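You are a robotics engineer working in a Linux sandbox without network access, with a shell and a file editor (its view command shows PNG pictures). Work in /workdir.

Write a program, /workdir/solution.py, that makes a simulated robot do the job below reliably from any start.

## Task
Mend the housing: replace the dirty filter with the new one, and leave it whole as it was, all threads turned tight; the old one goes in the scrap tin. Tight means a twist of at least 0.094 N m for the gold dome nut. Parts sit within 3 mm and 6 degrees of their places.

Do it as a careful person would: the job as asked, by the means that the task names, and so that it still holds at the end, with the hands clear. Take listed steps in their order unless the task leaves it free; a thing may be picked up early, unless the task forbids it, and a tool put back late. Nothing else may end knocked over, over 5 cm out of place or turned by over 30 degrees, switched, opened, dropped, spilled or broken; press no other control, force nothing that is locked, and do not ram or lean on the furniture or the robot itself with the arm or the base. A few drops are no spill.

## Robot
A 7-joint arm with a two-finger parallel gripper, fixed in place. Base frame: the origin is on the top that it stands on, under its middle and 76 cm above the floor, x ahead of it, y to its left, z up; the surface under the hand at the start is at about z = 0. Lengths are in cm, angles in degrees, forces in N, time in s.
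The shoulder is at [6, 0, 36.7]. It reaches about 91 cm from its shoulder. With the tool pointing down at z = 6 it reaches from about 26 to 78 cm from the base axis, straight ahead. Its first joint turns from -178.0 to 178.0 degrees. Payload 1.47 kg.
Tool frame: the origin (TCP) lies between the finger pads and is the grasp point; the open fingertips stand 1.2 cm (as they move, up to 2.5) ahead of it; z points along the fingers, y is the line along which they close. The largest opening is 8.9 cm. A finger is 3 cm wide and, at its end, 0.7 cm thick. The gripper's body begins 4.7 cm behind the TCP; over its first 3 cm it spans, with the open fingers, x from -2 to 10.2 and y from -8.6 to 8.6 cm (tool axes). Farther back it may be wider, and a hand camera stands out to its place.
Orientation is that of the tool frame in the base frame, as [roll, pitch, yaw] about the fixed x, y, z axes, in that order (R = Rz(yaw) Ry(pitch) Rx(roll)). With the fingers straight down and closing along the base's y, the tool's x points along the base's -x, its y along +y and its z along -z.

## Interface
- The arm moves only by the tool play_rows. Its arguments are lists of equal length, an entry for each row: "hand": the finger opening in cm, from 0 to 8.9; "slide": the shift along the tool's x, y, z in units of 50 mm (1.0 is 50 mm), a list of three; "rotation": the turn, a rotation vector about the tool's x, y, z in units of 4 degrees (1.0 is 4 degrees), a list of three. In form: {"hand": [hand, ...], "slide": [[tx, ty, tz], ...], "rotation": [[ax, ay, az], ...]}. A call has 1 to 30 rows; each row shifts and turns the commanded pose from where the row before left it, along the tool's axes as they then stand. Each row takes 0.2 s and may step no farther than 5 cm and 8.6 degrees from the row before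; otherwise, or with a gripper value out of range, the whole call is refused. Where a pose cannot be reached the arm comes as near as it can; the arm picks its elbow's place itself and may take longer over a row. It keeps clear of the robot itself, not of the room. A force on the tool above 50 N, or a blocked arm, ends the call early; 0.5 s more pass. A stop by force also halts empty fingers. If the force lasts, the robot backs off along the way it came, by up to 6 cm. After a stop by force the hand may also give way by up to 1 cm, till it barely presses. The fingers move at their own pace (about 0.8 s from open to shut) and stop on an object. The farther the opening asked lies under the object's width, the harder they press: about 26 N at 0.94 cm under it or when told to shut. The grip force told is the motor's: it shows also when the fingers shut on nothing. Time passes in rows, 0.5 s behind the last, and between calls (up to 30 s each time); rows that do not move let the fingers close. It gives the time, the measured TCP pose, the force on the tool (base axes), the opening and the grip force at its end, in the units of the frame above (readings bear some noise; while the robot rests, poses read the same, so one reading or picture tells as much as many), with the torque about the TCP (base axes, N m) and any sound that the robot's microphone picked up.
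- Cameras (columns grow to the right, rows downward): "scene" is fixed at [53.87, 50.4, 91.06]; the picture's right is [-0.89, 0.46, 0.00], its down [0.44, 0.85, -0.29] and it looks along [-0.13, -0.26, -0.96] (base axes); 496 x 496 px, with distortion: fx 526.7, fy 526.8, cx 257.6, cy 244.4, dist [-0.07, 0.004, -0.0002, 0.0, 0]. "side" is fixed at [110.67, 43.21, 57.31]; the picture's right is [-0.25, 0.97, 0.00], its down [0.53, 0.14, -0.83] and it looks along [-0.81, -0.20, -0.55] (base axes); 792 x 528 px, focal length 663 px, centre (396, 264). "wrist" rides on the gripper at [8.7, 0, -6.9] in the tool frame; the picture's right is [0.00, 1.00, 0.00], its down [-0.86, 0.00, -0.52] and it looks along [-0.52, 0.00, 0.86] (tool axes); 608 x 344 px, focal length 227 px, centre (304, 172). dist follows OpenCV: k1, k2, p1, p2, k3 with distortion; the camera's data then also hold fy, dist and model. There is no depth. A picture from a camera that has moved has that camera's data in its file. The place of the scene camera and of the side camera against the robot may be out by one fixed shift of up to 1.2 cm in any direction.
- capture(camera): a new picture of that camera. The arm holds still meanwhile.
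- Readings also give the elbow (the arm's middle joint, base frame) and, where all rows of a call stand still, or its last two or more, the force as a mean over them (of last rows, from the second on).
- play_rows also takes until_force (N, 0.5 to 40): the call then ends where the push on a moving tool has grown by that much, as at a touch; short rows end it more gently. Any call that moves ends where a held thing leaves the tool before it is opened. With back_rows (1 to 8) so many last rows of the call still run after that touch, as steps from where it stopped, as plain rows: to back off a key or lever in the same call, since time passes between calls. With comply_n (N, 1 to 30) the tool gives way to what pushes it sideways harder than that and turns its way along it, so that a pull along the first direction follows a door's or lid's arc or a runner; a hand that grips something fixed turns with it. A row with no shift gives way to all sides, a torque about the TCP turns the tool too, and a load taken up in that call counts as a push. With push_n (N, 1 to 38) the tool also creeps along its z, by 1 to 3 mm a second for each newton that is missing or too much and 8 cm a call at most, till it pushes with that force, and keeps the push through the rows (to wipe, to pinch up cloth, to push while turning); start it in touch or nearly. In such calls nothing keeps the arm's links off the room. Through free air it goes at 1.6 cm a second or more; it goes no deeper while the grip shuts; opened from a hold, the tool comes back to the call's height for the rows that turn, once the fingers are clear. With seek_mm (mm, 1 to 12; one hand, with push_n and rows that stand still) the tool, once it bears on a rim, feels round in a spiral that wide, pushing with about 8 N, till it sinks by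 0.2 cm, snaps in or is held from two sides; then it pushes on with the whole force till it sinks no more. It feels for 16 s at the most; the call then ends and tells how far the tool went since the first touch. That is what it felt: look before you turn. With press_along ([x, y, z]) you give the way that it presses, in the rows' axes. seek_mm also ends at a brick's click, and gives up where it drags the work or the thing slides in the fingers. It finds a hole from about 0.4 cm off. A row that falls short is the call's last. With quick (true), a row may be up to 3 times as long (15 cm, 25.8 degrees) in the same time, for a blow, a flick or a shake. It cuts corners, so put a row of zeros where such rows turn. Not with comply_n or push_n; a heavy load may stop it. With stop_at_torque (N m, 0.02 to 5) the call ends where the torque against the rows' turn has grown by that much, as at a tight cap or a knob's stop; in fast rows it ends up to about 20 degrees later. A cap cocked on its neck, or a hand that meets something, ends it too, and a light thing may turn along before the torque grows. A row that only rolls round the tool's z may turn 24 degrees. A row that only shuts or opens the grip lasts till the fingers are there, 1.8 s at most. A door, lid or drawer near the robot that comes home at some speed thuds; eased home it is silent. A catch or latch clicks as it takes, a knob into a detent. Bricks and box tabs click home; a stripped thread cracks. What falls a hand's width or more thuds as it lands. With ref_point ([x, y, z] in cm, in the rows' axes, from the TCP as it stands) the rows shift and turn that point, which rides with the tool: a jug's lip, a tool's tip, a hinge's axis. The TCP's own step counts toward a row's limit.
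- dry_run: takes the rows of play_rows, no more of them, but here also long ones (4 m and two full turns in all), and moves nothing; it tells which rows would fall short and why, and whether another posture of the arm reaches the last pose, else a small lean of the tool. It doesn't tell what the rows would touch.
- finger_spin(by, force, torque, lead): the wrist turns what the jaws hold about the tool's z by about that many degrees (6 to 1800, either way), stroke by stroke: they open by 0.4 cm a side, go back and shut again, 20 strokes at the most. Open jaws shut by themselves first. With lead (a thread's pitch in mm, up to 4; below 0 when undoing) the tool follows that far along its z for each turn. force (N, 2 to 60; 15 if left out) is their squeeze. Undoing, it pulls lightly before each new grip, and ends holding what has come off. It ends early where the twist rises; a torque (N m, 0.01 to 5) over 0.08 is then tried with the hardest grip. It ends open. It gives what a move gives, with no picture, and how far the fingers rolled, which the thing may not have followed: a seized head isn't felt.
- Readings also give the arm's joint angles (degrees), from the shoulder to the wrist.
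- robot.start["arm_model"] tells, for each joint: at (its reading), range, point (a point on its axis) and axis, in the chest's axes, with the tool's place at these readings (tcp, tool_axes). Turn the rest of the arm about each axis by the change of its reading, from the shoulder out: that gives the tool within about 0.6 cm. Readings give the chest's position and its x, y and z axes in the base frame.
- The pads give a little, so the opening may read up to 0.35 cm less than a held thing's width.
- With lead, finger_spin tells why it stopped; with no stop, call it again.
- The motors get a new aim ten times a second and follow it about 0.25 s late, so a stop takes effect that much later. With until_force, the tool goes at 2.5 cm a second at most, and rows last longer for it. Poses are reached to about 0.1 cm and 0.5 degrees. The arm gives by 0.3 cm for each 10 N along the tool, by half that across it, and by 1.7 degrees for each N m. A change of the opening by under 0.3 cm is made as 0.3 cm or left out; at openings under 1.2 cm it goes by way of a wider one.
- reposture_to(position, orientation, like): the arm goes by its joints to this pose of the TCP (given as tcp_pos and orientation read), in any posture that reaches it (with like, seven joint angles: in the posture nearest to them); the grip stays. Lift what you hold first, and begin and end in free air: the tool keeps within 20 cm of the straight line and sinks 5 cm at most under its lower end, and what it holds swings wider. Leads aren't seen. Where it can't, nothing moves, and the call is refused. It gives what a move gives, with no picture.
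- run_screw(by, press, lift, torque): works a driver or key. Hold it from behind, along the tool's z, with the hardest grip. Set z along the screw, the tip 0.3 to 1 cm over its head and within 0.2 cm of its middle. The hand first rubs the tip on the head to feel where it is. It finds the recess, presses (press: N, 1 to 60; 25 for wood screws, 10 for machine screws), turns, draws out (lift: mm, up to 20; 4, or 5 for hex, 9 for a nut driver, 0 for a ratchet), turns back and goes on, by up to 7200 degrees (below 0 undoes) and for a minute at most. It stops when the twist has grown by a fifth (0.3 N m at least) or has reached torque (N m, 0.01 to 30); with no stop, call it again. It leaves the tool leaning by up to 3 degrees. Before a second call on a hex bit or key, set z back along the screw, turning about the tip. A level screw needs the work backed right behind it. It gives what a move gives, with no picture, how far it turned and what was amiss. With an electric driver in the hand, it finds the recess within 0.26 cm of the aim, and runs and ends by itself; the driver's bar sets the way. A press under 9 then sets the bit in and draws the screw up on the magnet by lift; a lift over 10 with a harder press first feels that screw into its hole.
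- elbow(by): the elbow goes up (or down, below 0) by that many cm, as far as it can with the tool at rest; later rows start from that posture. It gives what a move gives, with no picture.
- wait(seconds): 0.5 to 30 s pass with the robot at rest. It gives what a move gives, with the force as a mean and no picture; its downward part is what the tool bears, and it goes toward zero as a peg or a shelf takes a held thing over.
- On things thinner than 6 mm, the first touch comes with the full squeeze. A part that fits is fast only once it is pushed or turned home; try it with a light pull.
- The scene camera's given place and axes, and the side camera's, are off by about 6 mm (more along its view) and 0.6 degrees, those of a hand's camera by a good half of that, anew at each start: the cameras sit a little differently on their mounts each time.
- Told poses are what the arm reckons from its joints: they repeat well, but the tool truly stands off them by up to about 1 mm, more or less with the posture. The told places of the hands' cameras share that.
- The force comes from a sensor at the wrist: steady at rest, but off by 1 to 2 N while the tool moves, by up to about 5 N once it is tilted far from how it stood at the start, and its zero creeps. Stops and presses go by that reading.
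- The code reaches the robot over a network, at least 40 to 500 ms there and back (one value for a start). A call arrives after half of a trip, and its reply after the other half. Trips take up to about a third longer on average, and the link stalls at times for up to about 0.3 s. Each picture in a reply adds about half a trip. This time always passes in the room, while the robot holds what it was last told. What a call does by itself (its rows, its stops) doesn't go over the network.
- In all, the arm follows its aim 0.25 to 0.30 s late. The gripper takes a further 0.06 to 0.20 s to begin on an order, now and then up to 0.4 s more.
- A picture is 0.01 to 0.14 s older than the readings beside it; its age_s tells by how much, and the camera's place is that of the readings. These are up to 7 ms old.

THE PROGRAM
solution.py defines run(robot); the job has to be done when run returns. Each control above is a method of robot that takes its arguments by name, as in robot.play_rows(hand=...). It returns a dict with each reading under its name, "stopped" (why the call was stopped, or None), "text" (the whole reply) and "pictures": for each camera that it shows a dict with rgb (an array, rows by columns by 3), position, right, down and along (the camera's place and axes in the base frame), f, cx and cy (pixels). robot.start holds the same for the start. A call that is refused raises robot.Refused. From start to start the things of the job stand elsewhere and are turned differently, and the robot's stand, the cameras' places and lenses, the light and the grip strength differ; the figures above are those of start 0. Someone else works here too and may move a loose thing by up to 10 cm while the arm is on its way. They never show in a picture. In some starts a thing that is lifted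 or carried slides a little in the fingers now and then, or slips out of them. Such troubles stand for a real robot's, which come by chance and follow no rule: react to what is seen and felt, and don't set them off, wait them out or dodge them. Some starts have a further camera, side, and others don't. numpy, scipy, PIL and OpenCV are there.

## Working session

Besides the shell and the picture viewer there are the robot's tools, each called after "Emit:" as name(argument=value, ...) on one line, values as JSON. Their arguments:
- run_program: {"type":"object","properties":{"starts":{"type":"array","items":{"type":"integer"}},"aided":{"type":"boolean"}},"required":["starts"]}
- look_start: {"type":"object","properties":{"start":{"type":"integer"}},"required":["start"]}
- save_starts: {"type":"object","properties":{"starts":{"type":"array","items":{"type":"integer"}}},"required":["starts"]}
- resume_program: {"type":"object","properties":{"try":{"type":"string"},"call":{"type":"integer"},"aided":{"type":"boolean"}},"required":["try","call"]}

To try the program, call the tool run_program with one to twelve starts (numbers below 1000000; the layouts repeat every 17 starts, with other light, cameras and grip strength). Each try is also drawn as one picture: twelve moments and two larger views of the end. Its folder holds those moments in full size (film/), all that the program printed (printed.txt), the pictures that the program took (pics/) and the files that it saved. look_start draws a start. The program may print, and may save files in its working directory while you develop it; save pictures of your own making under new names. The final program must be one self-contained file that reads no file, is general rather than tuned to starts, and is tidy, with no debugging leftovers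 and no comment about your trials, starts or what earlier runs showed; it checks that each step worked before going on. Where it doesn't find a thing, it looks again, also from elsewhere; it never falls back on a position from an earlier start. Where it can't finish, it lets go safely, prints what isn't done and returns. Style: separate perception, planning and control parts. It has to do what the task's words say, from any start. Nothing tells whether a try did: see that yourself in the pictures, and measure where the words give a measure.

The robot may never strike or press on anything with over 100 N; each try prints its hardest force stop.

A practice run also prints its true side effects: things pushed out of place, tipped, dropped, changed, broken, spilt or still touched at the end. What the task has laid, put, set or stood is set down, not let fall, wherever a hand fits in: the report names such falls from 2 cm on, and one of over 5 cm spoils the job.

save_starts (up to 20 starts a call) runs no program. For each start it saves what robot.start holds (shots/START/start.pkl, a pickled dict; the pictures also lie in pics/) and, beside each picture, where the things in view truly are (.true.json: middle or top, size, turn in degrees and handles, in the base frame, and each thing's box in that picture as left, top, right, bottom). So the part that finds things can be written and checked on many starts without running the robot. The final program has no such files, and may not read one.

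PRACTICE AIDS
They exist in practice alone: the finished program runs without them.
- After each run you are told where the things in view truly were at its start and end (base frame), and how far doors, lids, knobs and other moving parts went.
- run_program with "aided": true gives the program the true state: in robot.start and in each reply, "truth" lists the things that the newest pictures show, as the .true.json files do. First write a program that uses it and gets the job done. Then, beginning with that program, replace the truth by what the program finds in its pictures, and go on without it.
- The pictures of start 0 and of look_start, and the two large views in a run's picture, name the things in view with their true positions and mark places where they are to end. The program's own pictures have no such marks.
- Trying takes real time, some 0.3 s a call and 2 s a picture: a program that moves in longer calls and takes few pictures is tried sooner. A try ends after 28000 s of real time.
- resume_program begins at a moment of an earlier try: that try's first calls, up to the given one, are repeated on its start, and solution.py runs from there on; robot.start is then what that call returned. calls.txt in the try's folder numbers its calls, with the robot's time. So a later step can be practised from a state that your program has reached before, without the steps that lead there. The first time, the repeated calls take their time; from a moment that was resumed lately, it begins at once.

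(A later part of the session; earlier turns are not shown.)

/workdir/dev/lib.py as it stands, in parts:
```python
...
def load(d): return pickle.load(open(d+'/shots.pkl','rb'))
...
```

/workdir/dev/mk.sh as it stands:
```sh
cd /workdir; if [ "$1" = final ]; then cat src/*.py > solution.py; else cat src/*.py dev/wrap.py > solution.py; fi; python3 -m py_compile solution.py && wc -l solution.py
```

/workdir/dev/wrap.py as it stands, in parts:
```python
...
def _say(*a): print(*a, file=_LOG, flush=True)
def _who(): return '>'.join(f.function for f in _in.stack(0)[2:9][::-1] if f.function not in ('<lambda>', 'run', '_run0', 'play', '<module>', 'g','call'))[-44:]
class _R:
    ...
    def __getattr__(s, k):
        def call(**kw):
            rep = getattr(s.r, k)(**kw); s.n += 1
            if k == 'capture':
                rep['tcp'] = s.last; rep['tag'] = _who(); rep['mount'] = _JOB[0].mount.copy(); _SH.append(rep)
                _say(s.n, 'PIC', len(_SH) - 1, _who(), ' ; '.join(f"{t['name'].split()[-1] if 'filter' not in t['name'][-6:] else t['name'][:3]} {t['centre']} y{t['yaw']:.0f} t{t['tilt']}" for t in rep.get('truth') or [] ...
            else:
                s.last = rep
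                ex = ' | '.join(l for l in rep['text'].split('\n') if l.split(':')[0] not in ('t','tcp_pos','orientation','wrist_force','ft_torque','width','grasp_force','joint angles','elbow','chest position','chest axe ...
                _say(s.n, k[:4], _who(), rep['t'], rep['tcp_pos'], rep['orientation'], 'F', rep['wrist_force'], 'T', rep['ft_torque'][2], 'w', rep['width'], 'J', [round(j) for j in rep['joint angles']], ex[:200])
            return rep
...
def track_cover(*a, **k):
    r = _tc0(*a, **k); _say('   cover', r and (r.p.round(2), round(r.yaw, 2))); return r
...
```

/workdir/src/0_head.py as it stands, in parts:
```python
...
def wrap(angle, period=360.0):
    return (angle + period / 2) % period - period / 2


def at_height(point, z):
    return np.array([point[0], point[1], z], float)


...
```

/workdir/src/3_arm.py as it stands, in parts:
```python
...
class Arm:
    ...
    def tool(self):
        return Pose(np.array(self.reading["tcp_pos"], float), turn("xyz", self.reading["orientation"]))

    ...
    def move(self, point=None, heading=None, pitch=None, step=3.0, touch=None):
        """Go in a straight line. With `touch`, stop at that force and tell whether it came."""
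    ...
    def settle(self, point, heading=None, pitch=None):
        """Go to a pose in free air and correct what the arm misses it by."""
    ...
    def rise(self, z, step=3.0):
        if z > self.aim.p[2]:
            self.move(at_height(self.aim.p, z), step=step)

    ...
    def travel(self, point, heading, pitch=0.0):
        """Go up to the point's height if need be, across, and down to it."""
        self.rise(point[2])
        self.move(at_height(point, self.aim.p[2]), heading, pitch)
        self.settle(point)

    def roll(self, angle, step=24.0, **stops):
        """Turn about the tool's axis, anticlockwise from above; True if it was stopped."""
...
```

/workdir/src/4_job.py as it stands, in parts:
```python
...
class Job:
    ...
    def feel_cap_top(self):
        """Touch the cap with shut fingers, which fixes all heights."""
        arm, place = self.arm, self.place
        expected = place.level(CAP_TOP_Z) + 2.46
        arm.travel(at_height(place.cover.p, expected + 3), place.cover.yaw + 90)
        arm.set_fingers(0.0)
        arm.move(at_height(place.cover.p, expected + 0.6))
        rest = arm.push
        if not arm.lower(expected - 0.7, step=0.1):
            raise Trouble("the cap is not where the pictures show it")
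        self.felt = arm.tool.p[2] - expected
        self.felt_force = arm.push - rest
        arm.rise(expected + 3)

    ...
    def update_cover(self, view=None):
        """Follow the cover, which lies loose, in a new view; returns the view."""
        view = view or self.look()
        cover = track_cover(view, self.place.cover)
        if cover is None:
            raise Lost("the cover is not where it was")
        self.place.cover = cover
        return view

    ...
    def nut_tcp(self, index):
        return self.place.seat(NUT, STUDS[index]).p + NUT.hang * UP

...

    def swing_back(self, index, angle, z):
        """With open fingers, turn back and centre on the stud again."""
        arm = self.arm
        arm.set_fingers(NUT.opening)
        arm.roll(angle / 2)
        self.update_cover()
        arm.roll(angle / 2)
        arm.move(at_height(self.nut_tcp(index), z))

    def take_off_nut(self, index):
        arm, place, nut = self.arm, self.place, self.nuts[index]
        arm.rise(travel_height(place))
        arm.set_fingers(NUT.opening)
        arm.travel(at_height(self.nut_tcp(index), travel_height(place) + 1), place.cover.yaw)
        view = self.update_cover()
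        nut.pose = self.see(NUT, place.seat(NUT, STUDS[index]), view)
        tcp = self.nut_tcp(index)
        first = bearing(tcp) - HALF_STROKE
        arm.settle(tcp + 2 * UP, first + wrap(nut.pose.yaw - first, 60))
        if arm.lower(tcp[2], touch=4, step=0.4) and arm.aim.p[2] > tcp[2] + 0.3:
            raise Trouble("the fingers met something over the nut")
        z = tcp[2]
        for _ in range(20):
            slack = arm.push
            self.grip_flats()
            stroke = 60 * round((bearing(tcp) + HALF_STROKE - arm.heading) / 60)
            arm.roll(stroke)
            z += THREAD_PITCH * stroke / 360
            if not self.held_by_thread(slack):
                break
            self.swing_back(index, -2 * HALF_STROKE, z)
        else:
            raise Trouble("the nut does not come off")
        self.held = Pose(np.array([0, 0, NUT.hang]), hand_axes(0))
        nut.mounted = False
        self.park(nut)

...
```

```bash
cd /workdir; cut -c1-260 runs/017_start104/log.txt; tail -qn1 runs/017_start10[123]/log.txt
```

```text
1 play survey>find_cover>travel>move 5.1 [47.2, 21.4, 36.18] [-179.6, -0.2, 89.8] F [-0.1, -0.2, 0.1] T -0.02 w 8.87 J [30, -2, -2, 113, 0, 69, -63] joints allow a turn about the tool's z of: [230.0, -110.0]
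2 play survey>find_cover>travel>settle>move 6.0 [47.21, 21.43, 35.98] [-179.8, -0.2, 90.0] F [0.0, 0.0, -0.2] T 0.0 w 8.87 J [30, -2, -2, 114, 0, 68, -63] joints allow a turn about the tool's z of: [230.0, -110.0]
3 PIC 0 _run_code>survey>find_cover>look new [30.3, 24.8, 3.2] y-52 t0 ; cap [41.2, 19.0, 6.6] y180 t0 ; nut [44.8, 19.0, 8.2] y180 t0 ; nut [37.6, 19.0, 8.2] y180 t0 ; cover [47.4, 19.0, 4.9] y180 t0
4 play _run_code>survey>move 8.1 [37.32, 21.2, 25.68] [-179.8, -0.2, 90.0] F [0.0, 0.0, 0.2] T -0.01 w 8.87 J [32, -12, 2, 142, 1, 50, -57] joints allow a turn about the tool's z of: [240.0, -120.0]
5 PIC 1 _run_module_as_main>_run_code>survey>look new [30.3, 24.8, 3.2] y-52 t0 ; cap [41.2, 19.0, 6.6] y180 t0 ; nut [44.8, 19.0, 8.2] y180 t0 ; nut [37.6, 19.0, 8.2] y180 t0 ; cover [47.4, 19.0, 4.9] y180 t0
6 play _run_code>survey>move 10.0 [45.42, 21.14, 15.19] [180.0, -20.0, 89.7] F [0.0, -0.1, -0.4] T -0.01 w 8.87 J [27, 11, -3, 138, 42, 29, -103] joints allow a turn about the tool's z of: [280.0, -70.0]
7 PIC 2 _run_module_as_main>_run_code>survey>look new [30.3, 24.8, 3.2] y-52 t0 ; cap [41.2, 19.0, 6.6] y180 t0 ; nut [44.8, 19.0, 8.2] y180 t0 ; nut [37.6, 19.0, 8.2] y180 t0 ; cover [47.4, 19.0, 4.9] y180 t0
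8 play _run_code>survey>move 12.2 [45.38, 23.15, 15.2] [179.9, 17.9, 89.8] F [0.0, -0.2, -0.1] T 0.0 w 8.87 J [53, 21, -17, 121, -11, 50, -46] joints allow a turn about the tool's z of: [270.0, -140.0]
9 PIC 3 _run_module_as_main>_run_code>survey>look new [30.3, 24.8, 3.2] y-52 t0 ; cap [41.2, 19.0, 6.6] y180 t0 ; nut [44.8, 19.0, 8.2] y180 t0 ; nut [37.6, 19.0, 8.2] y180 t0 ; cover [47.4, 19.0, 4.9] y180 t0
10 play _run_code>survey>move 15.7 [45.35, 19.22, 15.18] [180.0, 18.0, 0.2] F [0.0, 0.2, 0.0] T 0.0 w 8.87 J [48, 24, -26, 118, 20, 59, 9] joints allow a turn about the tool's z of: [190.0, -200.0]
11 PIC 4 _run_module_as_main>_run_code>survey>look new [30.3, 24.8, 3.2] y-52 t0 ; cap [41.2, 19.0, 6.6] y180 t0 ; nut [44.8, 19.0, 8.2] y180 t0 ; nut [37.6, 19.0, 8.2] y180 t0 ; cover [47.4, 19.0, 4.9] y180 t0
12 play _run_code>survey>move 17.2 [43.42, 19.24, 13.22] [180.0, 0.2, 0.1] F [-0.1, 0.0, 0.0] T -0.01 w 8.87 J [56, 14, -28, 139, 13, 30, 17] joints allow a turn about the tool's z of: [190.0, -200.0]
13 PIC 5 _run_module_as_main>_run_code>survey>look new [30.3, 24.8, 3.2] y-52 t0 ; cap [41.2, 19.0, 6.6] y180 t0 ; nut [44.8, 19.0, 8.2] y180 t0 ; nut [37.6, 19.0, 8.2] y180 t0 ; cover [47.4, 19.0, 4.9] y180 t0
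14 play _run_code>survey>move 20.7 [44.35, 19.23, 15.14] [-179.9, 0.0, -90.0] F [-0.2, -0.2, -0.1] T 0.0 w 8.87 J [72, 15, -44, 137, 18, 34, 103] joints allow a turn about the tool's z of: [100.0, -290.0]
15 PIC 6 _run_module_as_main>_run_code>survey>look new [30.3, 24.8, 3.2] y-52 t0 ; cap [41.2, 19.0, 6.6] y180 t0 ; nut [44.8, 19.0, 8.2] y180 t0 ; nut [37.6, 19.0, 8.2] y180 t0 ; cover [47.4, 19.0, 4.9] y180 t0
16 play survey>feel_cap_top>travel>move 28.2 [41.21, 18.92, 15.16] [179.9, 0.0, 89.9] F [0.2, 0.0, -0.1] T 0.0 w 8.87 J [48, 6, -19, 144, 4, 31, -64] joints allow a turn about the tool's z of: [280.0, -110.0]
17 play survey>feel_cap_top>travel>settle>move 29.1 [41.24, 18.82, 12.79] [180.0, 0.0, 89.7] F [0.0, -0.1, -0.2] T -0.01 w 8.87 J [52, 11, -23, 144, 9, 27, -68] joints allow a turn about the tool's z of: [280.0, -110.0]
18 play survey>feel_cap_top>travel>settle>move 29.9 [41.18, 18.94, 13.24] [179.9, 0.0, 90.3] F [0.2, -0.2, -0.2] T -0.01 w 8.87 J [52, 10, -23, 144, 8, 28, -68] joints allow a turn about the tool's z of: [280.0, -110.0]
19 play survey>feel_cap_top>travel>settle>move 30.8 [41.19, 18.92, 12.78] [179.9, 0.0, 90.3] F [-0.2, 0.0, -0.1] T -0.01 w 8.87 J [52, 11, -22, 144, 9, 27, -69] joints allow a turn about the tool's z of: [280.0, -110.0]
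20 play survey>feel_cap_top>set_fingers 33.1 [41.2, 18.93, 12.79] [179.9, 0.0, 90.3] F [0.0, 0.1, -0.2] T -0.01 w 0.0 J [52, 11, -22, 144, 9, 27, -69] joints allow a turn about the tool's z of: [280.0, -110.0]
21 play survey>feel_cap_top>move 34.0 [41.21, 19.03, 10.42] [179.9, 0.0, 90.2] F [-0.1, -0.3, -0.5] T 0.0 w 0.0 J [50, 15, -20, 143, 13, 23, -72] joints allow a turn about the tool's z of: [280.0, -160.0]
22 play survey>feel_cap_top>lower>move 36.2 [41.18, 18.93, 9.9] [179.9, 0.0, 90.3] F [-0.4, 0.1, 0.4] T -0.01 w 0.0 J [50, 16, -19, 143, 14, 22, -72] joints allow a turn about the tool's z of: [280.0, -160.0] | stopped in row 8: the force on the tool changed b
23 play survey>feel_cap_top>rise>move 37.1 [41.13, 18.9, 12.8] [179.8, 0.0, 90.3] F [-0.2, 0.2, -0.4] T -0.01 w 0.0 J [51, 10, -22, 144, 9, 26, -68] joints allow a turn about the tool's z of: [280.0, -110.0]
   fit new filter 3 0.41 [30.02 24.64  2.66] y 180.0 t 90.0 from [30.24 24.61  3.04]
   fit new filter 3 0.56 [30.31 24.73  3.02] y -3.2 t 0.0 from [30.24 24.61  3.14]
   fit new filter 3 0.29 [29.95 24.61  2.06] y 58.4 t 90.0 from [29.94 24.61  3.04]
   fit new filter 3 0.56 [30.31 24.73  3.02] y -3.2 t 0.0 from [30.24 24.61  3.14]
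   fit new filter 3 0.4 [30.08 24.68  2.69] y -138.3 t 90.0 from [30.24 24.61  3.04]
   fit new filter 3 0.28 [29.84 24.76  2.72] y 120.0 t 90.0 from [30.24 24.61  3.04]
   fit new filter 3 0.56 [30.38 24.74  3.14] y -3.1 t 0.0 from [30.31 24.73  3.14]
24 play take_off_nut>rise>move 39.8 [41.16, 18.9, 12.78] [179.9, 0.0, 90.3] F [-0.4, 0.1, -0.4] T -0.01 w 0.0 J [51, 11, -22, 144, 9, 27, -68] joints allow a turn about the tool's z of: [280.0, -110.0]
25 play take_off_nut>set_fingers 41.5 [41.16, 18.9, 12.78] [179.9, 0.0, 90.3] F [-0.4, 0.1, -0.3] T 0.0 w 2.79 J [51, 11, -22, 144, 9, 27, -68] joints allow a turn about the tool's z of: [280.0, -110.0]
26 play take_off_nut>travel>rise>move 42.3 [41.22, 18.89, 13.86] [179.9, 0.0, 90.3] F [-0.1, 0.0, 0.0] T 0.0 w 2.79 J [52, 9, -23, 144, 7, 28, -67] joints allow a turn about the tool's z of: [280.0, -110.0]
27 play take_off_nut>travel>move 45.6 [37.52, 18.96, 13.8] [179.9, -0.1, 0.1] F [0.0, 0.1, 0.0] T 0.0 w 2.79 J [60, 4, -28, 150, 4, 27, 28] joints allow a turn about the tool's z of: [150.0, -200.0]
28 play take_off_nut>travel>settle>move 46.5 [37.55, 18.98, 13.82] [179.9, -0.1, 0.2] F [0.0, 0.1, -0.2] T -0.01 w 2.79 J [60, 4, -28, 150, 4, 27, 28] joints allow a turn about the tool's z of: [150.0, -200.0]
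29 play take_off_nut>travel>settle>move 47.3 [37.67, 18.86, 14.23] [179.9, -0.1, 0.2] F [-0.3, -0.3, -0.4] T -0.01 w 2.79 J [59, 3, -28, 150, 3, 27, 29] joints allow a turn about the tool's z of: [150.0, -200.0]
30 play take_off_nut>travel>settle>move 48.2 [37.65, 18.87, 13.88] [179.9, -0.1, 0.2] F [-0.1, 0.3, -0.2] T 0.0 w 2.79 J [59, 4, -28, 150, 4, 27, 28] joints allow a turn about the tool's z of: [150.0, -200.0]
31 PIC 7 take_off_nut>update_cover>look new [30.3, 24.8, 3.2] y-52 t0 ; cap [41.2, 19.0, 6.6] y180 t0 ; nut [44.8, 19.0, 8.2] y180 t0 ; nut [37.6, 19.0, 8.2] y180 t0 ; cover [47.4, 19.0, 4.9] y180 t0
   cover (array([41.23, 18.93,  2.66]), 0.02)
   fit nut 1 0.62 [37.65 18.91  8.14] y -25.7 t 0.0 from [37.63 18.93  8.14]
32 play take_off_nut>settle>move 51.8 [37.59, 18.88, 12.04] [-180.0, 0.2, -85.9] F [-0.4, 0.1, 0.0] T 0.0 w 2.79 J [70, 9, -37, 150, 13, 24, 107] joints allow a turn about the tool's z of: [100.0, -290.0]
33 play take_off_nut>lower>move 53.4 [37.65, 18.92, 10.05] [180.0, 0.2, -85.8] F [-0.2, -0.1, 0.0] T 0.0 w 2.79 J [67, 13, -33, 149, 21, 21, 101] joints allow a turn about the tool's z of: [100.0, -340.0]
34 play take_off_nut>grip_flats>grip>set_fingers 55.1 [37.6, 18.91, 10.06] [180.0, 0.2, -85.9] F [-2.0, -0.2, 0.0] T -0.08 w 1.31 J [67, 13, -33, 149, 21, 21, 101] joints allow a turn about the tool's z of: [100.0, -340.0]
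35 play take_off_nut>roll 57.8 [37.56, 18.98, 10.1] [179.9, -0.2, 154.5] F [-4.0, 1.6, 4.1] T -0.01 w 1.31 J [24, 11, 6, 150, -3, 19, -122] joints allow a turn about the tool's z of: [340.0, -100.0]
36 play take_off_nut>held_by_thread>move 58.6 [37.55, 18.84, 10.14] [179.9, -0.3, 154.7] F [-1.3, 1.2, -4.8] T 0.01 w 1.31 J [24, 11, 6, 150, -3, 20, -122] joints allow a turn about the tool's z of: [340.0, -100.0]
37 play take_off_nut>held_by_thread>move 59.5 [37.56, 18.83, 10.13] [-180.0, -0.3, 154.5] F [-4.7, -2.1, 2.4] T 0.0 w 1.31 J [24, 11, 6, 150, -3, 20, -122] joints allow a turn about the tool's z of: [340.0, -100.0]
38 play take_off_nut>swing_back>set_fingers 62.0 [37.56, 18.83, 10.13] [-179.9, -0.3, 154.5] F [-0.2, -0.2, -0.3] T 0.0 w 2.83 J [24, 11, 6, 150, -3, 20, -122] joints allow a turn about the tool's z of: [340.0, -100.0]
39 play take_off_nut>swing_back>roll 63.7 [37.64, 18.87, 10.06] [-179.9, 0.0, 34.1] F [0.1, 0.1, -0.3] T 0.0 w 2.83 J [42, 11, -10, 150, 6, 20, -8] joints allow a turn about the tool's z of: [220.0, -220.0]
40 PIC 8 take_off_nut>swing_back>update_cover>look new [30.3, 24.8, 3.2] y-52 t0 ; cap [41.2, 18.9, 6.6] y-180 t0 ; nut [44.8, 18.9, 8.2] y-180 t0 ; nut [37.6, 18.8, 8.3] y64 t0 ; cover [47.4, 18.9, 4.9] y-180 t0
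   cover None
mount [-0.211 -0.036  0.495 -0.004  0.001 -0.   ] felt 0.046974155121736416 0.9
mount [ 0.04  -0.129  0.434  0.004 -0.001  0.002] felt -0.03385185898633658 0.4
mount [ 0.208 -0.004 -0.121 -0.001 -0.001  0.002] felt 0.08894731530846123 0.30000000000000004
mount [-0.035  0.04  -0.552 -0.002  0.005  0.004] felt 0.09461307592262891 0.29999999999999993
```

```bash
cd /workdir; head -5 runs/017_start104/calls.txt | cut -c1-200; ls runs/017_start104 runs/017_start104/film; for s in 101 102 103; do head -4 runs/017_start$s/log.txt | cut -c1-170; done; python3 - <<'E'
import pickle
for st in range(17):
    s=pickle.load(open(f'/workdir/shots/{st}/start.pkl','rb')); print(st,s['tcp_pos'],s['orientation'],[round(j) for j in s['joint angles']])
S=pickle.load(open('/workdir/runs/017_start104/shots.pkl','rb'))
for s in S: print([(t['centre'],t['yaw']) for t in s['truth'] if 'leaflet' in t['name']],end=' ')
E
```

```text
1 5.1 s play_rows
2 6.0 s play_rows
3 6.1 s capture
4 8.1 s play_rows
5 8.2 s capture
runs/017_start104:
calls.txt
film
film.png
log.txt
pics
printed.txt
shots.pkl
solution.py

runs/017_start104/film:
00_0s.png
01_5s.png
02_10s.png
03_16s.png
04_21s.png
05_28s.png
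06_40s.png
07_46s.png
08_52s.png
09_58s.png
10_64s.png
11_64s.png
1 play survey>find_cover>travel>rise>move 2.5 [44.76, 6.2, 36.01] [180.0, 0.1, 179.9] F [0.1, 0.4, 0.4] T 0.0 w 8.88 J [86, -42, -61, 126, -36, 80, -140] joints allow a t
2 play survey>find_cover>travel>move 5.9 [47.63, 21.26, 35.98] [180.0, 0.2, 90.1] F [-0.1, 0.3, 0.0] T 0.01 w 8.88 J [88, -3, -60, 113, -3, 68, -61] joints allow a turn a
3 play survey>find_cover>travel>settle>move 6.9 [47.6, 21.16, 36.01] [-179.8, -0.1, 90.2] F [0.0, 0.1, 0.1] T 0.0 w 8.88 J [88, -3, -60, 113, -3, 68, -61] joints allow a 
4 repo _run_code>survey>find_cover>square_up 9.1 [47.59, 21.16, 35.96] [180.0, -0.2, 90.1] F [-0.3, 0.1, 0.3] T 0.0 w 8.88 J [37, -2, -10, 114, 0, 68, -63] 
1 play survey>find_cover>travel>rise>move 2.7 [25.34, 35.18, 36.07] [179.9, 0.1, -179.9] F [-0.1, 0.5, -0.1] T -0.01 w 8.88 J [54, -14, 6, 126, 2, 68, -120] joints allow 
2 play survey>find_cover>travel>move 6.0 [47.26, 21.81, 35.97] [-179.7, -0.1, 89.9] F [0.0, 0.1, -0.2] T -0.01 w 8.88 J [33, -2, -5, 113, 0, 69, -62] joints allow a turn 
3 play survey>find_cover>travel>settle>move 6.9 [47.22, 21.83, 35.98] [-179.8, -0.1, 90.1] F [-0.1, 0.2, -0.1] T -0.01 w 8.88 J [33, -2, -5, 113, 0, 68, -62] joints allow
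4 PIC 0 _run_code>survey>find_cover>look new [28.4, 26.1, 3.2] y-165 t0 ; cap [41.2, 19.0, 6.6] y180 t0 ; nut [44.8, 19.0, 8.2] y-180 t0 ; nut [37.6, 19.0, 8.2] y-180 t0 
1 play survey>find_cover>travel>rise>move 2.8 [31.83, 37.07, 36.02] [179.8, 0.0, 179.9] F [0.3, 0.1, 0.2] T 0.01 w 8.88 J [48, -5, 7, 117, 1, 68, -125] joints allow a tur
2 play survey>find_cover>travel>move 6.2 [47.4, 21.03, 35.98] [-180.0, 0.0, 90.1] F [-0.1, 0.1, 0.2] T 0.01 w 8.88 J [31, -2, -4, 114, 0, 68, -63] joints allow a turn abo
3 play survey>find_cover>travel>settle>move 7.1 [47.43, 20.97, 35.97] [-180.0, -0.1, 90.1] F [-0.1, 0.1, -0.2] T 0.01 w 8.88 J [31, -2, -4, 114, 0, 68, -63] joints allow 
4 PIC 0 _run_code>survey>find_cover>look new [28.2, 21.6, 3.2] y-158 t0 ; cap [41.2, 19.0, 6.6] y180 t0 ; nut [44.8, 19.0, 8.2] y180 t0 ; nut [37.6, 19.0, 8.2] y180 t0 ; 
0 [46.35, -0.19, 28.05] [-179.9, 0.1, -180.0] [79, -34, -71, 133, -36, 64, -152]
1 [28.36, 24.4, 30.75] [-180.0, 0.0, -180.0] [40, -26, 7, 145, 4, 61, -136]
2 [38.89, 17.35, 33.53] [180.0, 0.1, 179.9] [57, -22, -26, 135, -10, 65, -143]
3 [44.95, -11.16, 31.28] [-180.0, 0.0, -180.0] [-104, -54, 69, 127, 49, 82, 124]
4 [36.98, 15.06, 29.81] [180.0, 0.0, -180.0] [58, -26, -30, 144, -14, 60, -142]
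5 [45.48, -8.51, 30.08] [-180.0, 0.1, 180.0] [-101, -54, 71, 129, 51, 81, 127]
6 [40.12, 13.98, 29.52] [180.0, 0.0, -180.0] [72, -25, -46, 139, -21, 60, -141]
7 [47.43, 24.57, 31.49] [-179.9, 0.1, -180.0] [16, 3, 15, 116, -1, 62, -148]
8 [45.83, 27.42, 31.57] [-180.0, 0.1, 180.0] [24, 3, 11, 115, -1, 62, -145]
9 [46.07, 4.06, 29.37] [-179.9, 0.0, 180.0] [85, -36, -70, 132, -37, 68, -144]
10 [38.25, -26.77, 34.96] [180.0, 0.0, 179.9] [-47, -10, 7, 124, 1, 66, 139]
11 [45.82, -7.08, 32.85] [180.0, 0.1, -179.9] [-98, -53, 67, 126, 48, 84, 130]
12 [52.59, 9.06, 26.42] [-180.0, 0.0, 179.9] [-66, 38, 88, 119, -42, 66, -138]
13 [44.65, -12.11, 28.53] [-179.9, -0.1, -179.8] [-106, -53, 73, 130, 51, 78, 122]
14 [45.22, 10.04, 33.51] [180.0, 0.1, 179.9] [93, -38, -65, 127, -36, 75, -136]
15 [26.84, 31.21, 27.79] [-179.9, -0.1, -180.0] [48, -15, 8, 141, 2, 54, -126]
16 [43.8, 30.51, 33.4] [180.0, 0.0, -180.0] [32, 3, 7, 112, 0, 65, -141]
[([44.7, -3.4, 13.3], 179.0)] [([44.7, -3.4, 13.3], 179.0)] [([44.7, -3.4, 13.3], 179.0)] [([44.7, -3.4, 13.3], 179.0)] [([44.7, -3.4, 13.3], 179.0)] [([44.7, -3.4, 13.3], 179.0)] [([44.7, -3.4, 13.3], 179.0)] [([44.7, -3.4, 13.3], 179.0)] [([44.7, -3.4, 13.3], 179.0)] 
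```

View /workdir/runs/017_start104/film.png

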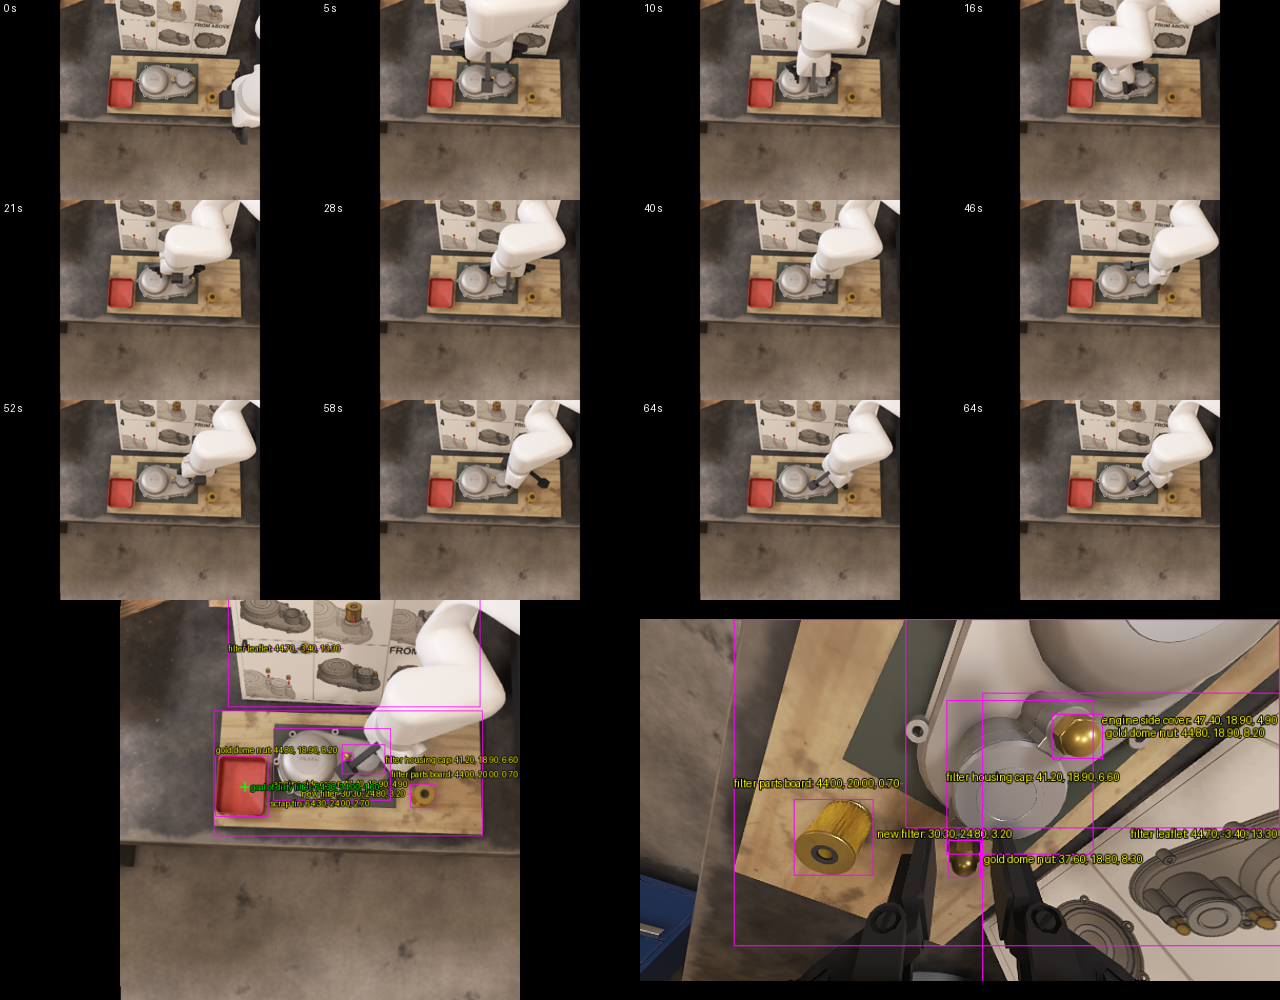

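```bash
cd /workdir; python3 - <<'E'
import json,glob
for st in range(17):
    L=[t for f in glob.glob(f'shots/{st}/pics/*.true.json') for t in (lambda j: j if isinstance(j,list) else j.get('things',j))(json.load(open(f))) if 'leaflet' in t['name']]
    print(st,L[0]['centre'],L[0]['yaw'],end=' | ')
s=open('src/4_job.py').read()
s=s.replace('''        arm.roll(angle / 2)
        self.update_cover()
        arm.roll(angle / 2)
        arm.move(at_height(self.nut_tcp(index), z))
''','''        arm.roll(angle)
        arm.move(at_height(arm.aim.p, z))
''').replace("def swing_back(self, index, angle, z):","def swing_back(self, angle, z):").replace("swing_back(index, ","swing_back(")
s=s.replace('''        self.felt = arm.tool.p[2] - expected
        self.felt_force = arm.push - rest
''','''        self.felt = error = arm.tool.p[2] - expected
        place.cover.p[2] += error
        self.mount[:3] -= error * np.array([0, -0.52, 0.86])
''').replace("        rest = arm.push\n","").replace("+ 2.46","+ 2.49")
s=s.replace("cover = track_cover(view, self.place.cover)","cover = track_cover(view, self.place.cover, 1.2)")
open('src/4_job.py','w').write(s)
s=open('src/3_arm.py').read()
s=s.replace("if z > self.aim.p[2]:","if z > self.aim.p[2] + 0.2:").replace('''        self.move(at_height(point, self.aim.p[2]), heading, pitch)
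        self.settle(point)''','''        self.move(at_height(point, self.aim.p[2]), heading, pitch)
        if self.aim.p[2] > point[2] + 0.2:
            self.move(point)''')
open('src/3_arm.py','w').write(s)
s=open('dev/wrap.py').read()
s=s.replace("'mean force'))","'mean force') and 'joints allow' not in l)").replace("'g','call')","'g','call','_run_code','_run_module_as_main')")
open('dev/wrap.py','w').write(s)
E
sh dev/mk.sh
```

```text
0 [44.0, -4.0, 13.3] 180.0 | 1 [44.0, -4.0, 13.3] 180.0 | 2 [44.7, -3.4, 13.3] 179.0 | 3 [44.0, -4.0, 13.3] 180.0 | 4 [44.0, -4.0, 13.3] 180.0 | 5 [44.0, -4.0, 13.3] 180.0 | 6 [44.0, -4.0, 13.3] 180.0 | 7 [40.6, -3.7, 13.3] 179.0 | 8 [44.0, -4.0, 13.3] 180.0 | 9 [43.3, -3.7, 13.3] -179.0 | 10 [46.7, -18.8, 13.3] 179.0 | 11 [46.0, -3.2, 13.3] -180.0 | 12 [52.8, 6.9, 13.3] 179.0 | 13 [44.0, -4.5, 13.3] -178.0 | 14 [39.5, -3.5, 13.3] -179.0 | 15 [45.1, -3.4, 13.3] 179.0 | 16 [44.0, -4.0, 13.3] -180.0 | 1170 solution.py
```

Emit:
run_program(starts=[101,102,103,104], aided=true)

```text
start 101: the program ran to its end; ended at 388 s after 228 calls; force stops 0; side effects: of old on the floor; picture: runs/018_start101/film.png
truly, at the start (base frame, cm): new filter middle [27.9, 22.5, 3.2], turned 45.0 degrees; filter housing cap middle [41.2, 19.0, 6.6], turned 180.0 degrees; gold dome nut middle [44.8, 19.0, 8.2], turned 180.0 degrees; gold dome nut middle [37.6, 19.0, 8.2], turned 180.0 degrees; scrap top [64.3, 24.0, 1.6], turned 180.0 degrees; filter leaflet middle [44.0, -4.0, 13.3], turned 180.0 degrees; engine side cover middle [47.4, 19.0, 4.9], turned 180.0 degrees; filter parts board middle [44.0, 20.0, 0.7], turned 180.0 degrees; main bearing ring middle [47.6, -28.2, 12.6], turned to 0.0 degrees (shut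 0.0, open 360.0); scrap tin middle [64.3, 24.0, 2.7], turned 180.0 degrees; crankshaft middle [47.6, -28.2, 12.3], turned 180.0 degrees; connecting rod middle [43.9, -29.1, 9.1], turned to 0.0 degrees (shut 0.0, open 360.0)
truly, at the end (base frame, cm): new filter middle [28.0, 22.5, 3.2], turned 45.0 degrees; filter housing cap middle [24.7, 12.7, 2.0], turned -180.0 degrees; gold dome nut middle [35.2, 26.4, 2.2], turned 30.0 degrees; gold dome nut middle [30.7, 17.6, 2.0], turned 60.0 degrees; scrap top [64.4, 24.0, 1.6], turned 180.0 degrees; engine side cover middle [47.5, 18.9, 4.9], turned -180.0 degrees; filter parts board middle [44.1, 20.0, 0.7], turned 180.0 degrees; scrap tin middle [64.4, 24.0, 2.7], turned 180.0 degrees; filter leaflet middle [44.0, -4.0, 13.3], turned 180.0 degrees
truly, parts that move: main bearing ring turns from 0 (shut) to 360 (open) degrees: 0 at the start, 0 to 0 on the way, 0 at the end; connecting rod turns from 0 (shut) to 360 (open) degrees: 0 at the start, 0 to 0 on the way, 0 at the end
Stopped: the dirty filter slipped out of the fingers. Not done: put the dirty filter in the tin; put in the new filter; put on the cap; put on the second nut, tight; put on the first nut, tight; see that the housing is whole.

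start 102: the program ran to its end; ended at 355 s after 221 calls; force stops 0; side effects: none; picture: runs/018_start102/film.png
truly, at the start (base frame, cm): new filter middle [28.4, 26.1, 3.2], turned -165.0 degrees; filter housing cap middle [41.2, 19.0, 6.6], turned 180.0 degrees; gold dome nut middle [44.8, 19.0, 8.2], turned -180.0 degrees; gold dome nut middle [37.6, 19.0, 8.2], turned -180.0 degrees; scrap top [64.3, 24.0, 1.6], turned 180.0 degrees; filter parts board middle [44.0, 20.0, 0.7], turned 180.0 degrees; engine side cover middle [47.4, 19.0, 4.9], turned -180.0 degrees
truly, at the end (base frame, cm): new filter middle [28.4, 26.1, 3.2], turned -165.0 degrees; filter housing cap middle [30.6, 13.0, 2.1], turned 0.0 degrees; gold dome nut middle [24.8, 19.0, 2.0], turned -90.0 degrees; gold dome nut middle [32.2, 20.5, 2.0], turned 60.0 degrees; dirty filter middle [41.0, 18.9, 5.0], turned 180.0 degrees; scrap top [64.3, 24.0, 1.6], turned 180.0 degrees; engine side cover middle [47.3, 19.0, 4.9], turned -180.0 degrees; filter parts board middle [44.0, 20.0, 0.7], turned 180.0 degrees; filter leaflet middle [44.0, -4.0, 13.3], turned -180.0 degrees; scrap tin middle [64.3, 24.0, 2.7], turned 180.0 degrees
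truly, parts that move: main bearing ring turns from 0 (shut) to 360 (open) degrees: 0 at the start, 0 to 0 on the way, 0 at the end
Stopped: the dirty filter slipped out of the fingers. Not done: put the dirty filter in the tin; put in the new filter; put on the cap; put on the second nut, tight; put on the first nut, tight; see that the housing is whole.

start 103: the program ran to its end; ended at 349 s after 203 calls; force stops 0; side effects: of cap is still touched; picture: runs/018_start103/film.png
truly, at the start (base frame, cm): new filter middle [28.2, 21.6, 3.2], turned -158.0 degrees; filter housing cap middle [41.2, 19.0, 6.6], turned 180.0 degrees; gold dome nut middle [44.8, 19.0, 8.2], turned 180.0 degrees; gold dome nut middle [37.6, 19.0, 8.2], turned 180.0 degrees; scrap top [64.3, 24.0, 1.6], turned 180.0 degrees; filter parts board middle [44.0, 20.0, 0.7], turned 180.0 degrees; engine side cover middle [47.4, 19.0, 4.9], turned 180.0 degrees
truly, at the end (base frame, cm): new filter middle [28.3, 21.6, 3.2], turned -158.0 degrees; filter housing cap middle [41.3, 19.1, 11.2], turned 180.0 degrees; gold dome nut middle [35.5, 26.6, 2.2], turned -30.0 degrees; gold dome nut middle [26.4, 16.0, 2.0], turned 120.0 degrees; dirty filter middle [41.3, 19.1, 5.0], turned 180.0 degrees; scrap top [64.4, 24.0, 1.6], turned 180.0 degrees; engine side cover middle [47.6, 19.0, 4.9], turned 180.0 degrees; filter parts board middle [44.1, 20.0, 0.7], turned 180.0 degrees; filter leaflet middle [44.0, -4.0, 13.3], turned 180.0 degrees; scrap tin middle [64.4, 24.0, 2.7], turned 180.0 degrees
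Stopped: there is no room on the board for the cap. Not done: take off the cap; put the dirty filter in the tin; put in the new filter; put on the cap; put on the second nut, tight; put on the first nut, tight; see that the housing is whole.

start 104: the program ran to its end; ended at 203 s after 125 calls; force stops 0; side effects: none; picture: runs/018_start104/film.png
truly, at the start (base frame, cm): new filter middle [30.3, 24.8, 3.2], turned -52.0 degrees; filter housing cap middle [41.2, 19.0, 6.6], turned 180.0 degrees; gold dome nut middle [44.8, 19.0, 8.2], turned 180.0 degrees; gold dome nut middle [37.6, 19.0, 8.2], turned 180.0 degrees; scrap top [64.3, 24.0, 1.6], turned 180.0 degrees; engine side cover middle [47.4, 19.0, 4.9], turned 180.0 degrees; filter parts board middle [44.0, 20.0, 0.7], turned 180.0 degrees
truly, at the end (base frame, cm): new filter middle [30.3, 24.8, 3.2], turned -52.0 degrees; filter housing cap middle [41.2, 18.9, 6.6], turned -180.0 degrees; gold dome nut middle [44.8, 18.9, 8.2], turned -180.0 degrees; gold dome nut middle [24.7, 19.0, 2.0], turned -90.0 degrees; scrap top [64.3, 24.0, 1.6], turned 180.0 degrees; engine side cover middle [47.4, 18.9, 4.9], turned -180.0 degrees; filter parts board middle [44.0, 20.0, 0.7], turned 180.0 degrees; filter leaflet middle [44.7, -3.4, 13.3], turned 179.0 degrees; scrap tin middle [64.3, 24.0, 2.7], turned 180.0 degrees
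Stopped: the nut cannot be gripped by its flats. Not done: take off the second nut; take off the cap; put the dirty filter in the tin; put in the new filter; put on the cap; put on the second nut, tight; put on the first nut, tight; see that the housing is whole.
```

```bash
cd /workdir; tail -n 14 runs/018_start101/log.txt | cut -c1-330; echo; tail -n 12 runs/018_start102/log.txt | cut -c1-330;  echo; tail -n 14 runs/018_start104/log.txt | cut -c1-200
```

```text
217 play take_off_cap>park>let_go>rise>move 371.8 [24.86, 12.73, 6.65] [180.0, 0.1, 0.3] F [-0.2, 0.3, 0.1] T 0.0 w 7.04 J [14, 5, 9, 174, -34, 1, 57] 
218 play take_off_cap>park>let_go>rise>move 373.7 [24.82, 12.72, 12.86] [-179.9, 0.0, 0.2] F [-0.3, 0.1, 0.1] T 0.0 w 7.04 J [19, -22, 22, 177, 20, 24, 21] 
219 play scrap_old_filter>take>set_fingers 375.5 [24.85, 12.72, 12.85] [180.0, 0.1, 0.4] F [-0.1, 0.0, 0.2] T -0.01 w 5.52 J [19, -22, 22, 177, 20, 24, 21] 
220 play scrap_old_filter>take>travel>rise>move 376.5 [24.86, 12.73, 13.92] [-179.9, 0.0, 0.4] F [-0.4, 0.2, 0.2] T 0.0 w 5.52 J [19, -26, 22, 177, 20, 28, 21] 
221 play scrap_old_filter>take>travel>move 378.5 [41.34, 18.91, 13.85] [180.0, 0.2, 0.4] F [-0.1, -0.1, 0.2] T 0.0 w 5.52 J [6, 9, 22, 143, -7, 29, 33] 
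222 PIC 13 scrap_old_filter>take>update_cover>look new [28.0, 22.5, 3.2] y45 t0 ; cap [24.7, 12.7, 2.0] y-180 t0 ; nut [35.2, 26.4, 2.2] y30 t0 ; nut [30.7, 17.6, 2.0] y60 t0 ; dir [41.3, 18.9, 5.0] y-180 t0 ; cover [47.5, 18.9, 4.9] y-180 t0
   cover (array([41.36, 18.9 ,  2.66]), 0.47)
223 play scrap_old_filter>take>settle>move 380.1 [41.33, 18.88, 10.86] [180.0, 0.2, 0.4] F [-0.3, 0.2, 0.3] T 0.0 w 5.52 J [7, 14, 19, 143, -12, 24, 36] 
224 play scrap_old_filter>take>lower>move 381.9 [41.36, 18.94, 8.35] [180.0, 0.1, 0.4] F [-0.1, 0.2, 0.1] T 0.01 w 5.52 J [9, 19, 16, 143, -16, 20, 39] 
225 play scrap_old_filter>take>grip>set_fingers 383.7 [41.34, 18.92, 8.35] [180.0, 0.1, 0.4] F [-0.4, 0.2, 0.2] T 0.0 w 3.79 J [9, 19, 16, 143, -16, 20, 39] 
226 play scrap_old_filter>take>rise>move 385.3 [41.29, 18.9, 11.33] [180.0, 0.1, 0.4] F [0.1, 0.2, -0.2] T 0.0 w 3.79 J [7, 13, 20, 143, -11, 24, 36] 
227 play scrap_old_filter>take>rise>move 386.5 [41.29, 18.93, 15.64] [180.0, 0.1, 0.4] F [-0.2, 0.5, -0.2] T -0.01 w 3.79 J [5, 6, 22, 143, -4, 32, 31] 
228 play scrap_old_filter>bring>travel>move 388.0 [52.34, 21.35, 15.72] [-180.0, 0.3, 0.5] F [-0.2, -0.1, 0.6] T 0.0 w 2.52 J [7, 23, 18, 118, -11, 40, 32] stopped in row 4: the held thing left the tool; the commanded pose is now the measured one
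mount [ 0.023 -0.184  0.49   0.004  0.    -0.001] felt -0.05523929929893612 0

212 play take_off_cap>park>let_go>rise>move 339.8 [30.6, 13.12, 12.88] [179.7, 0.1, -179.5] F [0.3, 0.2, -0.3] T 0.01 w 7.03 J [-17, -14, 52, 167, 28, 24, -172] 
213 play scrap_old_filter>take>set_fingers 341.5 [30.61, 13.12, 12.87] [179.7, 0.0, -179.5] F [0.2, 0.3, -0.1] T 0.0 w 5.51 J [-17, -14, 52, 167, 28, 24, -172] 
214 play scrap_old_filter>take>travel>rise>move 342.4 [30.6, 13.04, 13.89] [179.7, 0.1, -179.5] F [-0.1, 0.3, 0.2] T 0.0 w 5.51 J [-14, -17, 50, 166, 30, 28, -173] 
215 play scrap_old_filter>take>travel>move 348.3 [41.06, 19.15, 13.88] [-179.8, 0.0, 0.2] F [0.1, 0.5, 0.0] T 0.0 w 5.51 J [-76, -29, 108, 140, 47, 40, -5] 
216 PIC 13 scrap_old_filter>take>update_cover>look new [28.4, 26.1, 3.2] y-165 t0 ; cap [30.6, 13.0, 2.1] y0 t1 ; nut [24.8, 19.0, 2.0] y-90 t0 ; nut [32.2, 20.5, 2.0] y60 t0 ; dir [41.1, 19.0, 5.0] y-180 t0 ; cover [47.3, 19.0, 4.9] y-180 t0
   cover (array([41.05, 19.06,  2.67]), 0.23)
217 play scrap_old_filter>take>settle>move 349.6 [41.02, 19.02, 10.89] [-179.8, 0.1, 0.3] F [0.0, 0.3, 0.1] T 0.01 w 5.51 J [-83, -32, 117, 140, 53, 37, -10] 
218 play scrap_old_filter>take>lower>move 351.4 [41.08, 19.12, 8.34] [-179.8, 0.0, 0.3] F [0.0, 0.1, 0.0] T 0.01 w 5.51 J [-89, -36, 123, 139, 59, 35, -14] 
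219 play scrap_old_filter>take>grip>set_fingers 353.0 [41.09, 19.12, 8.35] [-179.8, 0.0, 0.3] F [0.1, -0.1, 0.4] T 0.0 w 3.81 J [-89, -36, 123, 139, 59, 35, -14] 
220 play scrap_old_filter>take>rise>move 354.5 [41.05, 19.05, 11.34] [-179.8, 0.0, 0.3] F [-0.1, 0.4, 0.2] T 0.0 w 3.81 J [-82, -32, 115, 140, 52, 37, -9] 
221 play scrap_old_filter>take>rise>move 355.2 [41.04, 19.08, 11.95] [-179.8, 0.0, 0.3] F [-0.2, 0.3, 0.3] T 0.0 w 2.52 J [-81, -31, 114, 140, 51, 38, -8] stopped in row 1: the held thing left the tool; the commanded pose is now the measured one
mount [ 0.215  0.046 -0.154  0.001 -0.001 -0.   ] felt 0.07372939581221694 0

113 play take_off_nut>settle>move 186.3 [44.78, 18.96, 12.01] [179.8, -0.2, -98.8] F [-0.1, 0.0, 0.0] T 0.01 w 2.83 J [20, 16, 5, 137, -3, 28, 127] 
114 play take_off_nut>settle>move 187.3 [44.65, 18.85, 12.46] [-179.7, -0.1, -98.7] F [-0.6, -0.6, 0.2] T -0.01 w 2.83 J [20, 15, 5, 138, -3, 28, 127] 
115 play take_off_nut>settle>move 188.2 [44.77, 18.86, 12.07] [-179.6, -0.1, -98.7] F [-0.1, -0.3, -0.1] T 0.0 w 2.83 J [21, 15, 5, 137, -4, 27, 128] 
116 play take_off_nut>lower>move 189.9 [44.77, 18.84, 10.11] [-179.6, -0.1, -98.7] F [0.2, -0.4, 0.0] T 0.0 w 2.83 J [21, 19, 5, 137, -4, 24, 128] 
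117 play take_off_nut>grip_flats>grip>set_fingers 191.6 [44.73, 18.84, 10.09] [-179.7, -0.1, -98.6] F [-1.5, -0.3, 0.1] T 0.05 w 1.41 J [21, 19, 5, 137, -4, 24, 128] 
118 play take_off_nut>grip_flats>set_fingers 193.3 [44.73, 18.84, 10.08] [-179.7, -0.1, -98.6] F [0.2, -0.3, -0.1] T 0.01 w 2.79 J [21, 19, 5, 137, -4, 24, 128] 
119 play take_off_nut>grip_flats>roll 194.6 [44.73, 18.81, 10.09] [-179.6, -0.1, -73.7] F [0.0, -0.3, -0.1] T 0.0 w 2.79 J [16, 19, 9, 137, -8, 24, 105] 
120 play take_off_nut>grip_flats>grip>set_fingers 196.4 [44.74, 18.83, 10.1] [-179.7, -0.1, -73.8] F [-0.7, -0.1, 0.2] T -0.03 w 1.44 J [16, 19, 9, 137, -7, 24, 105] 
121 play take_off_nut>grip_flats>set_fingers 197.9 [44.73, 18.83, 10.1] [-179.7, -0.1, -73.8] F [-0.2, -0.3, -0.2] T -0.01 w 2.75 J [16, 19, 9, 137, -7, 24, 105] 
122 play take_off_nut>grip_flats>roll 199.0 [44.73, 18.87, 10.1] [-179.7, -0.2, -48.6] F [0.2, 0.1, -0.1] T -0.01 w 2.75 J [9, 19, 16, 137, -13, 24, 84] 
123 play take_off_nut>grip_flats>grip>set_fingers 200.6 [44.75, 18.81, 10.1] [-179.6, -0.2, -48.7] F [0.3, 0.0, -0.1] T 0.03 w 1.48 J [9, 19, 16, 137, -13, 24, 84] 
124 play take_off_nut>grip_flats>set_fingers 202.3 [44.76, 18.82, 10.1] [-179.9, 0.1, -48.7] F [0.0, -0.1, -0.2] T -0.01 w 2.75 J [9, 19, 16, 137, -12, 25, 84] 
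125 play take_off_nut>grip_flats>roll 203.4 [44.75, 18.81, 10.1] [180.0, 0.0, -23.9] F [-0.1, -0.2, 0.0] T 0.0 w 2.75 J [4, 20, 20, 137, -16, 25, 61] 
mount [-0.152 -0.042  0.534 -0.005 -0.002  0.002] felt -0.041606658627372894 0
```

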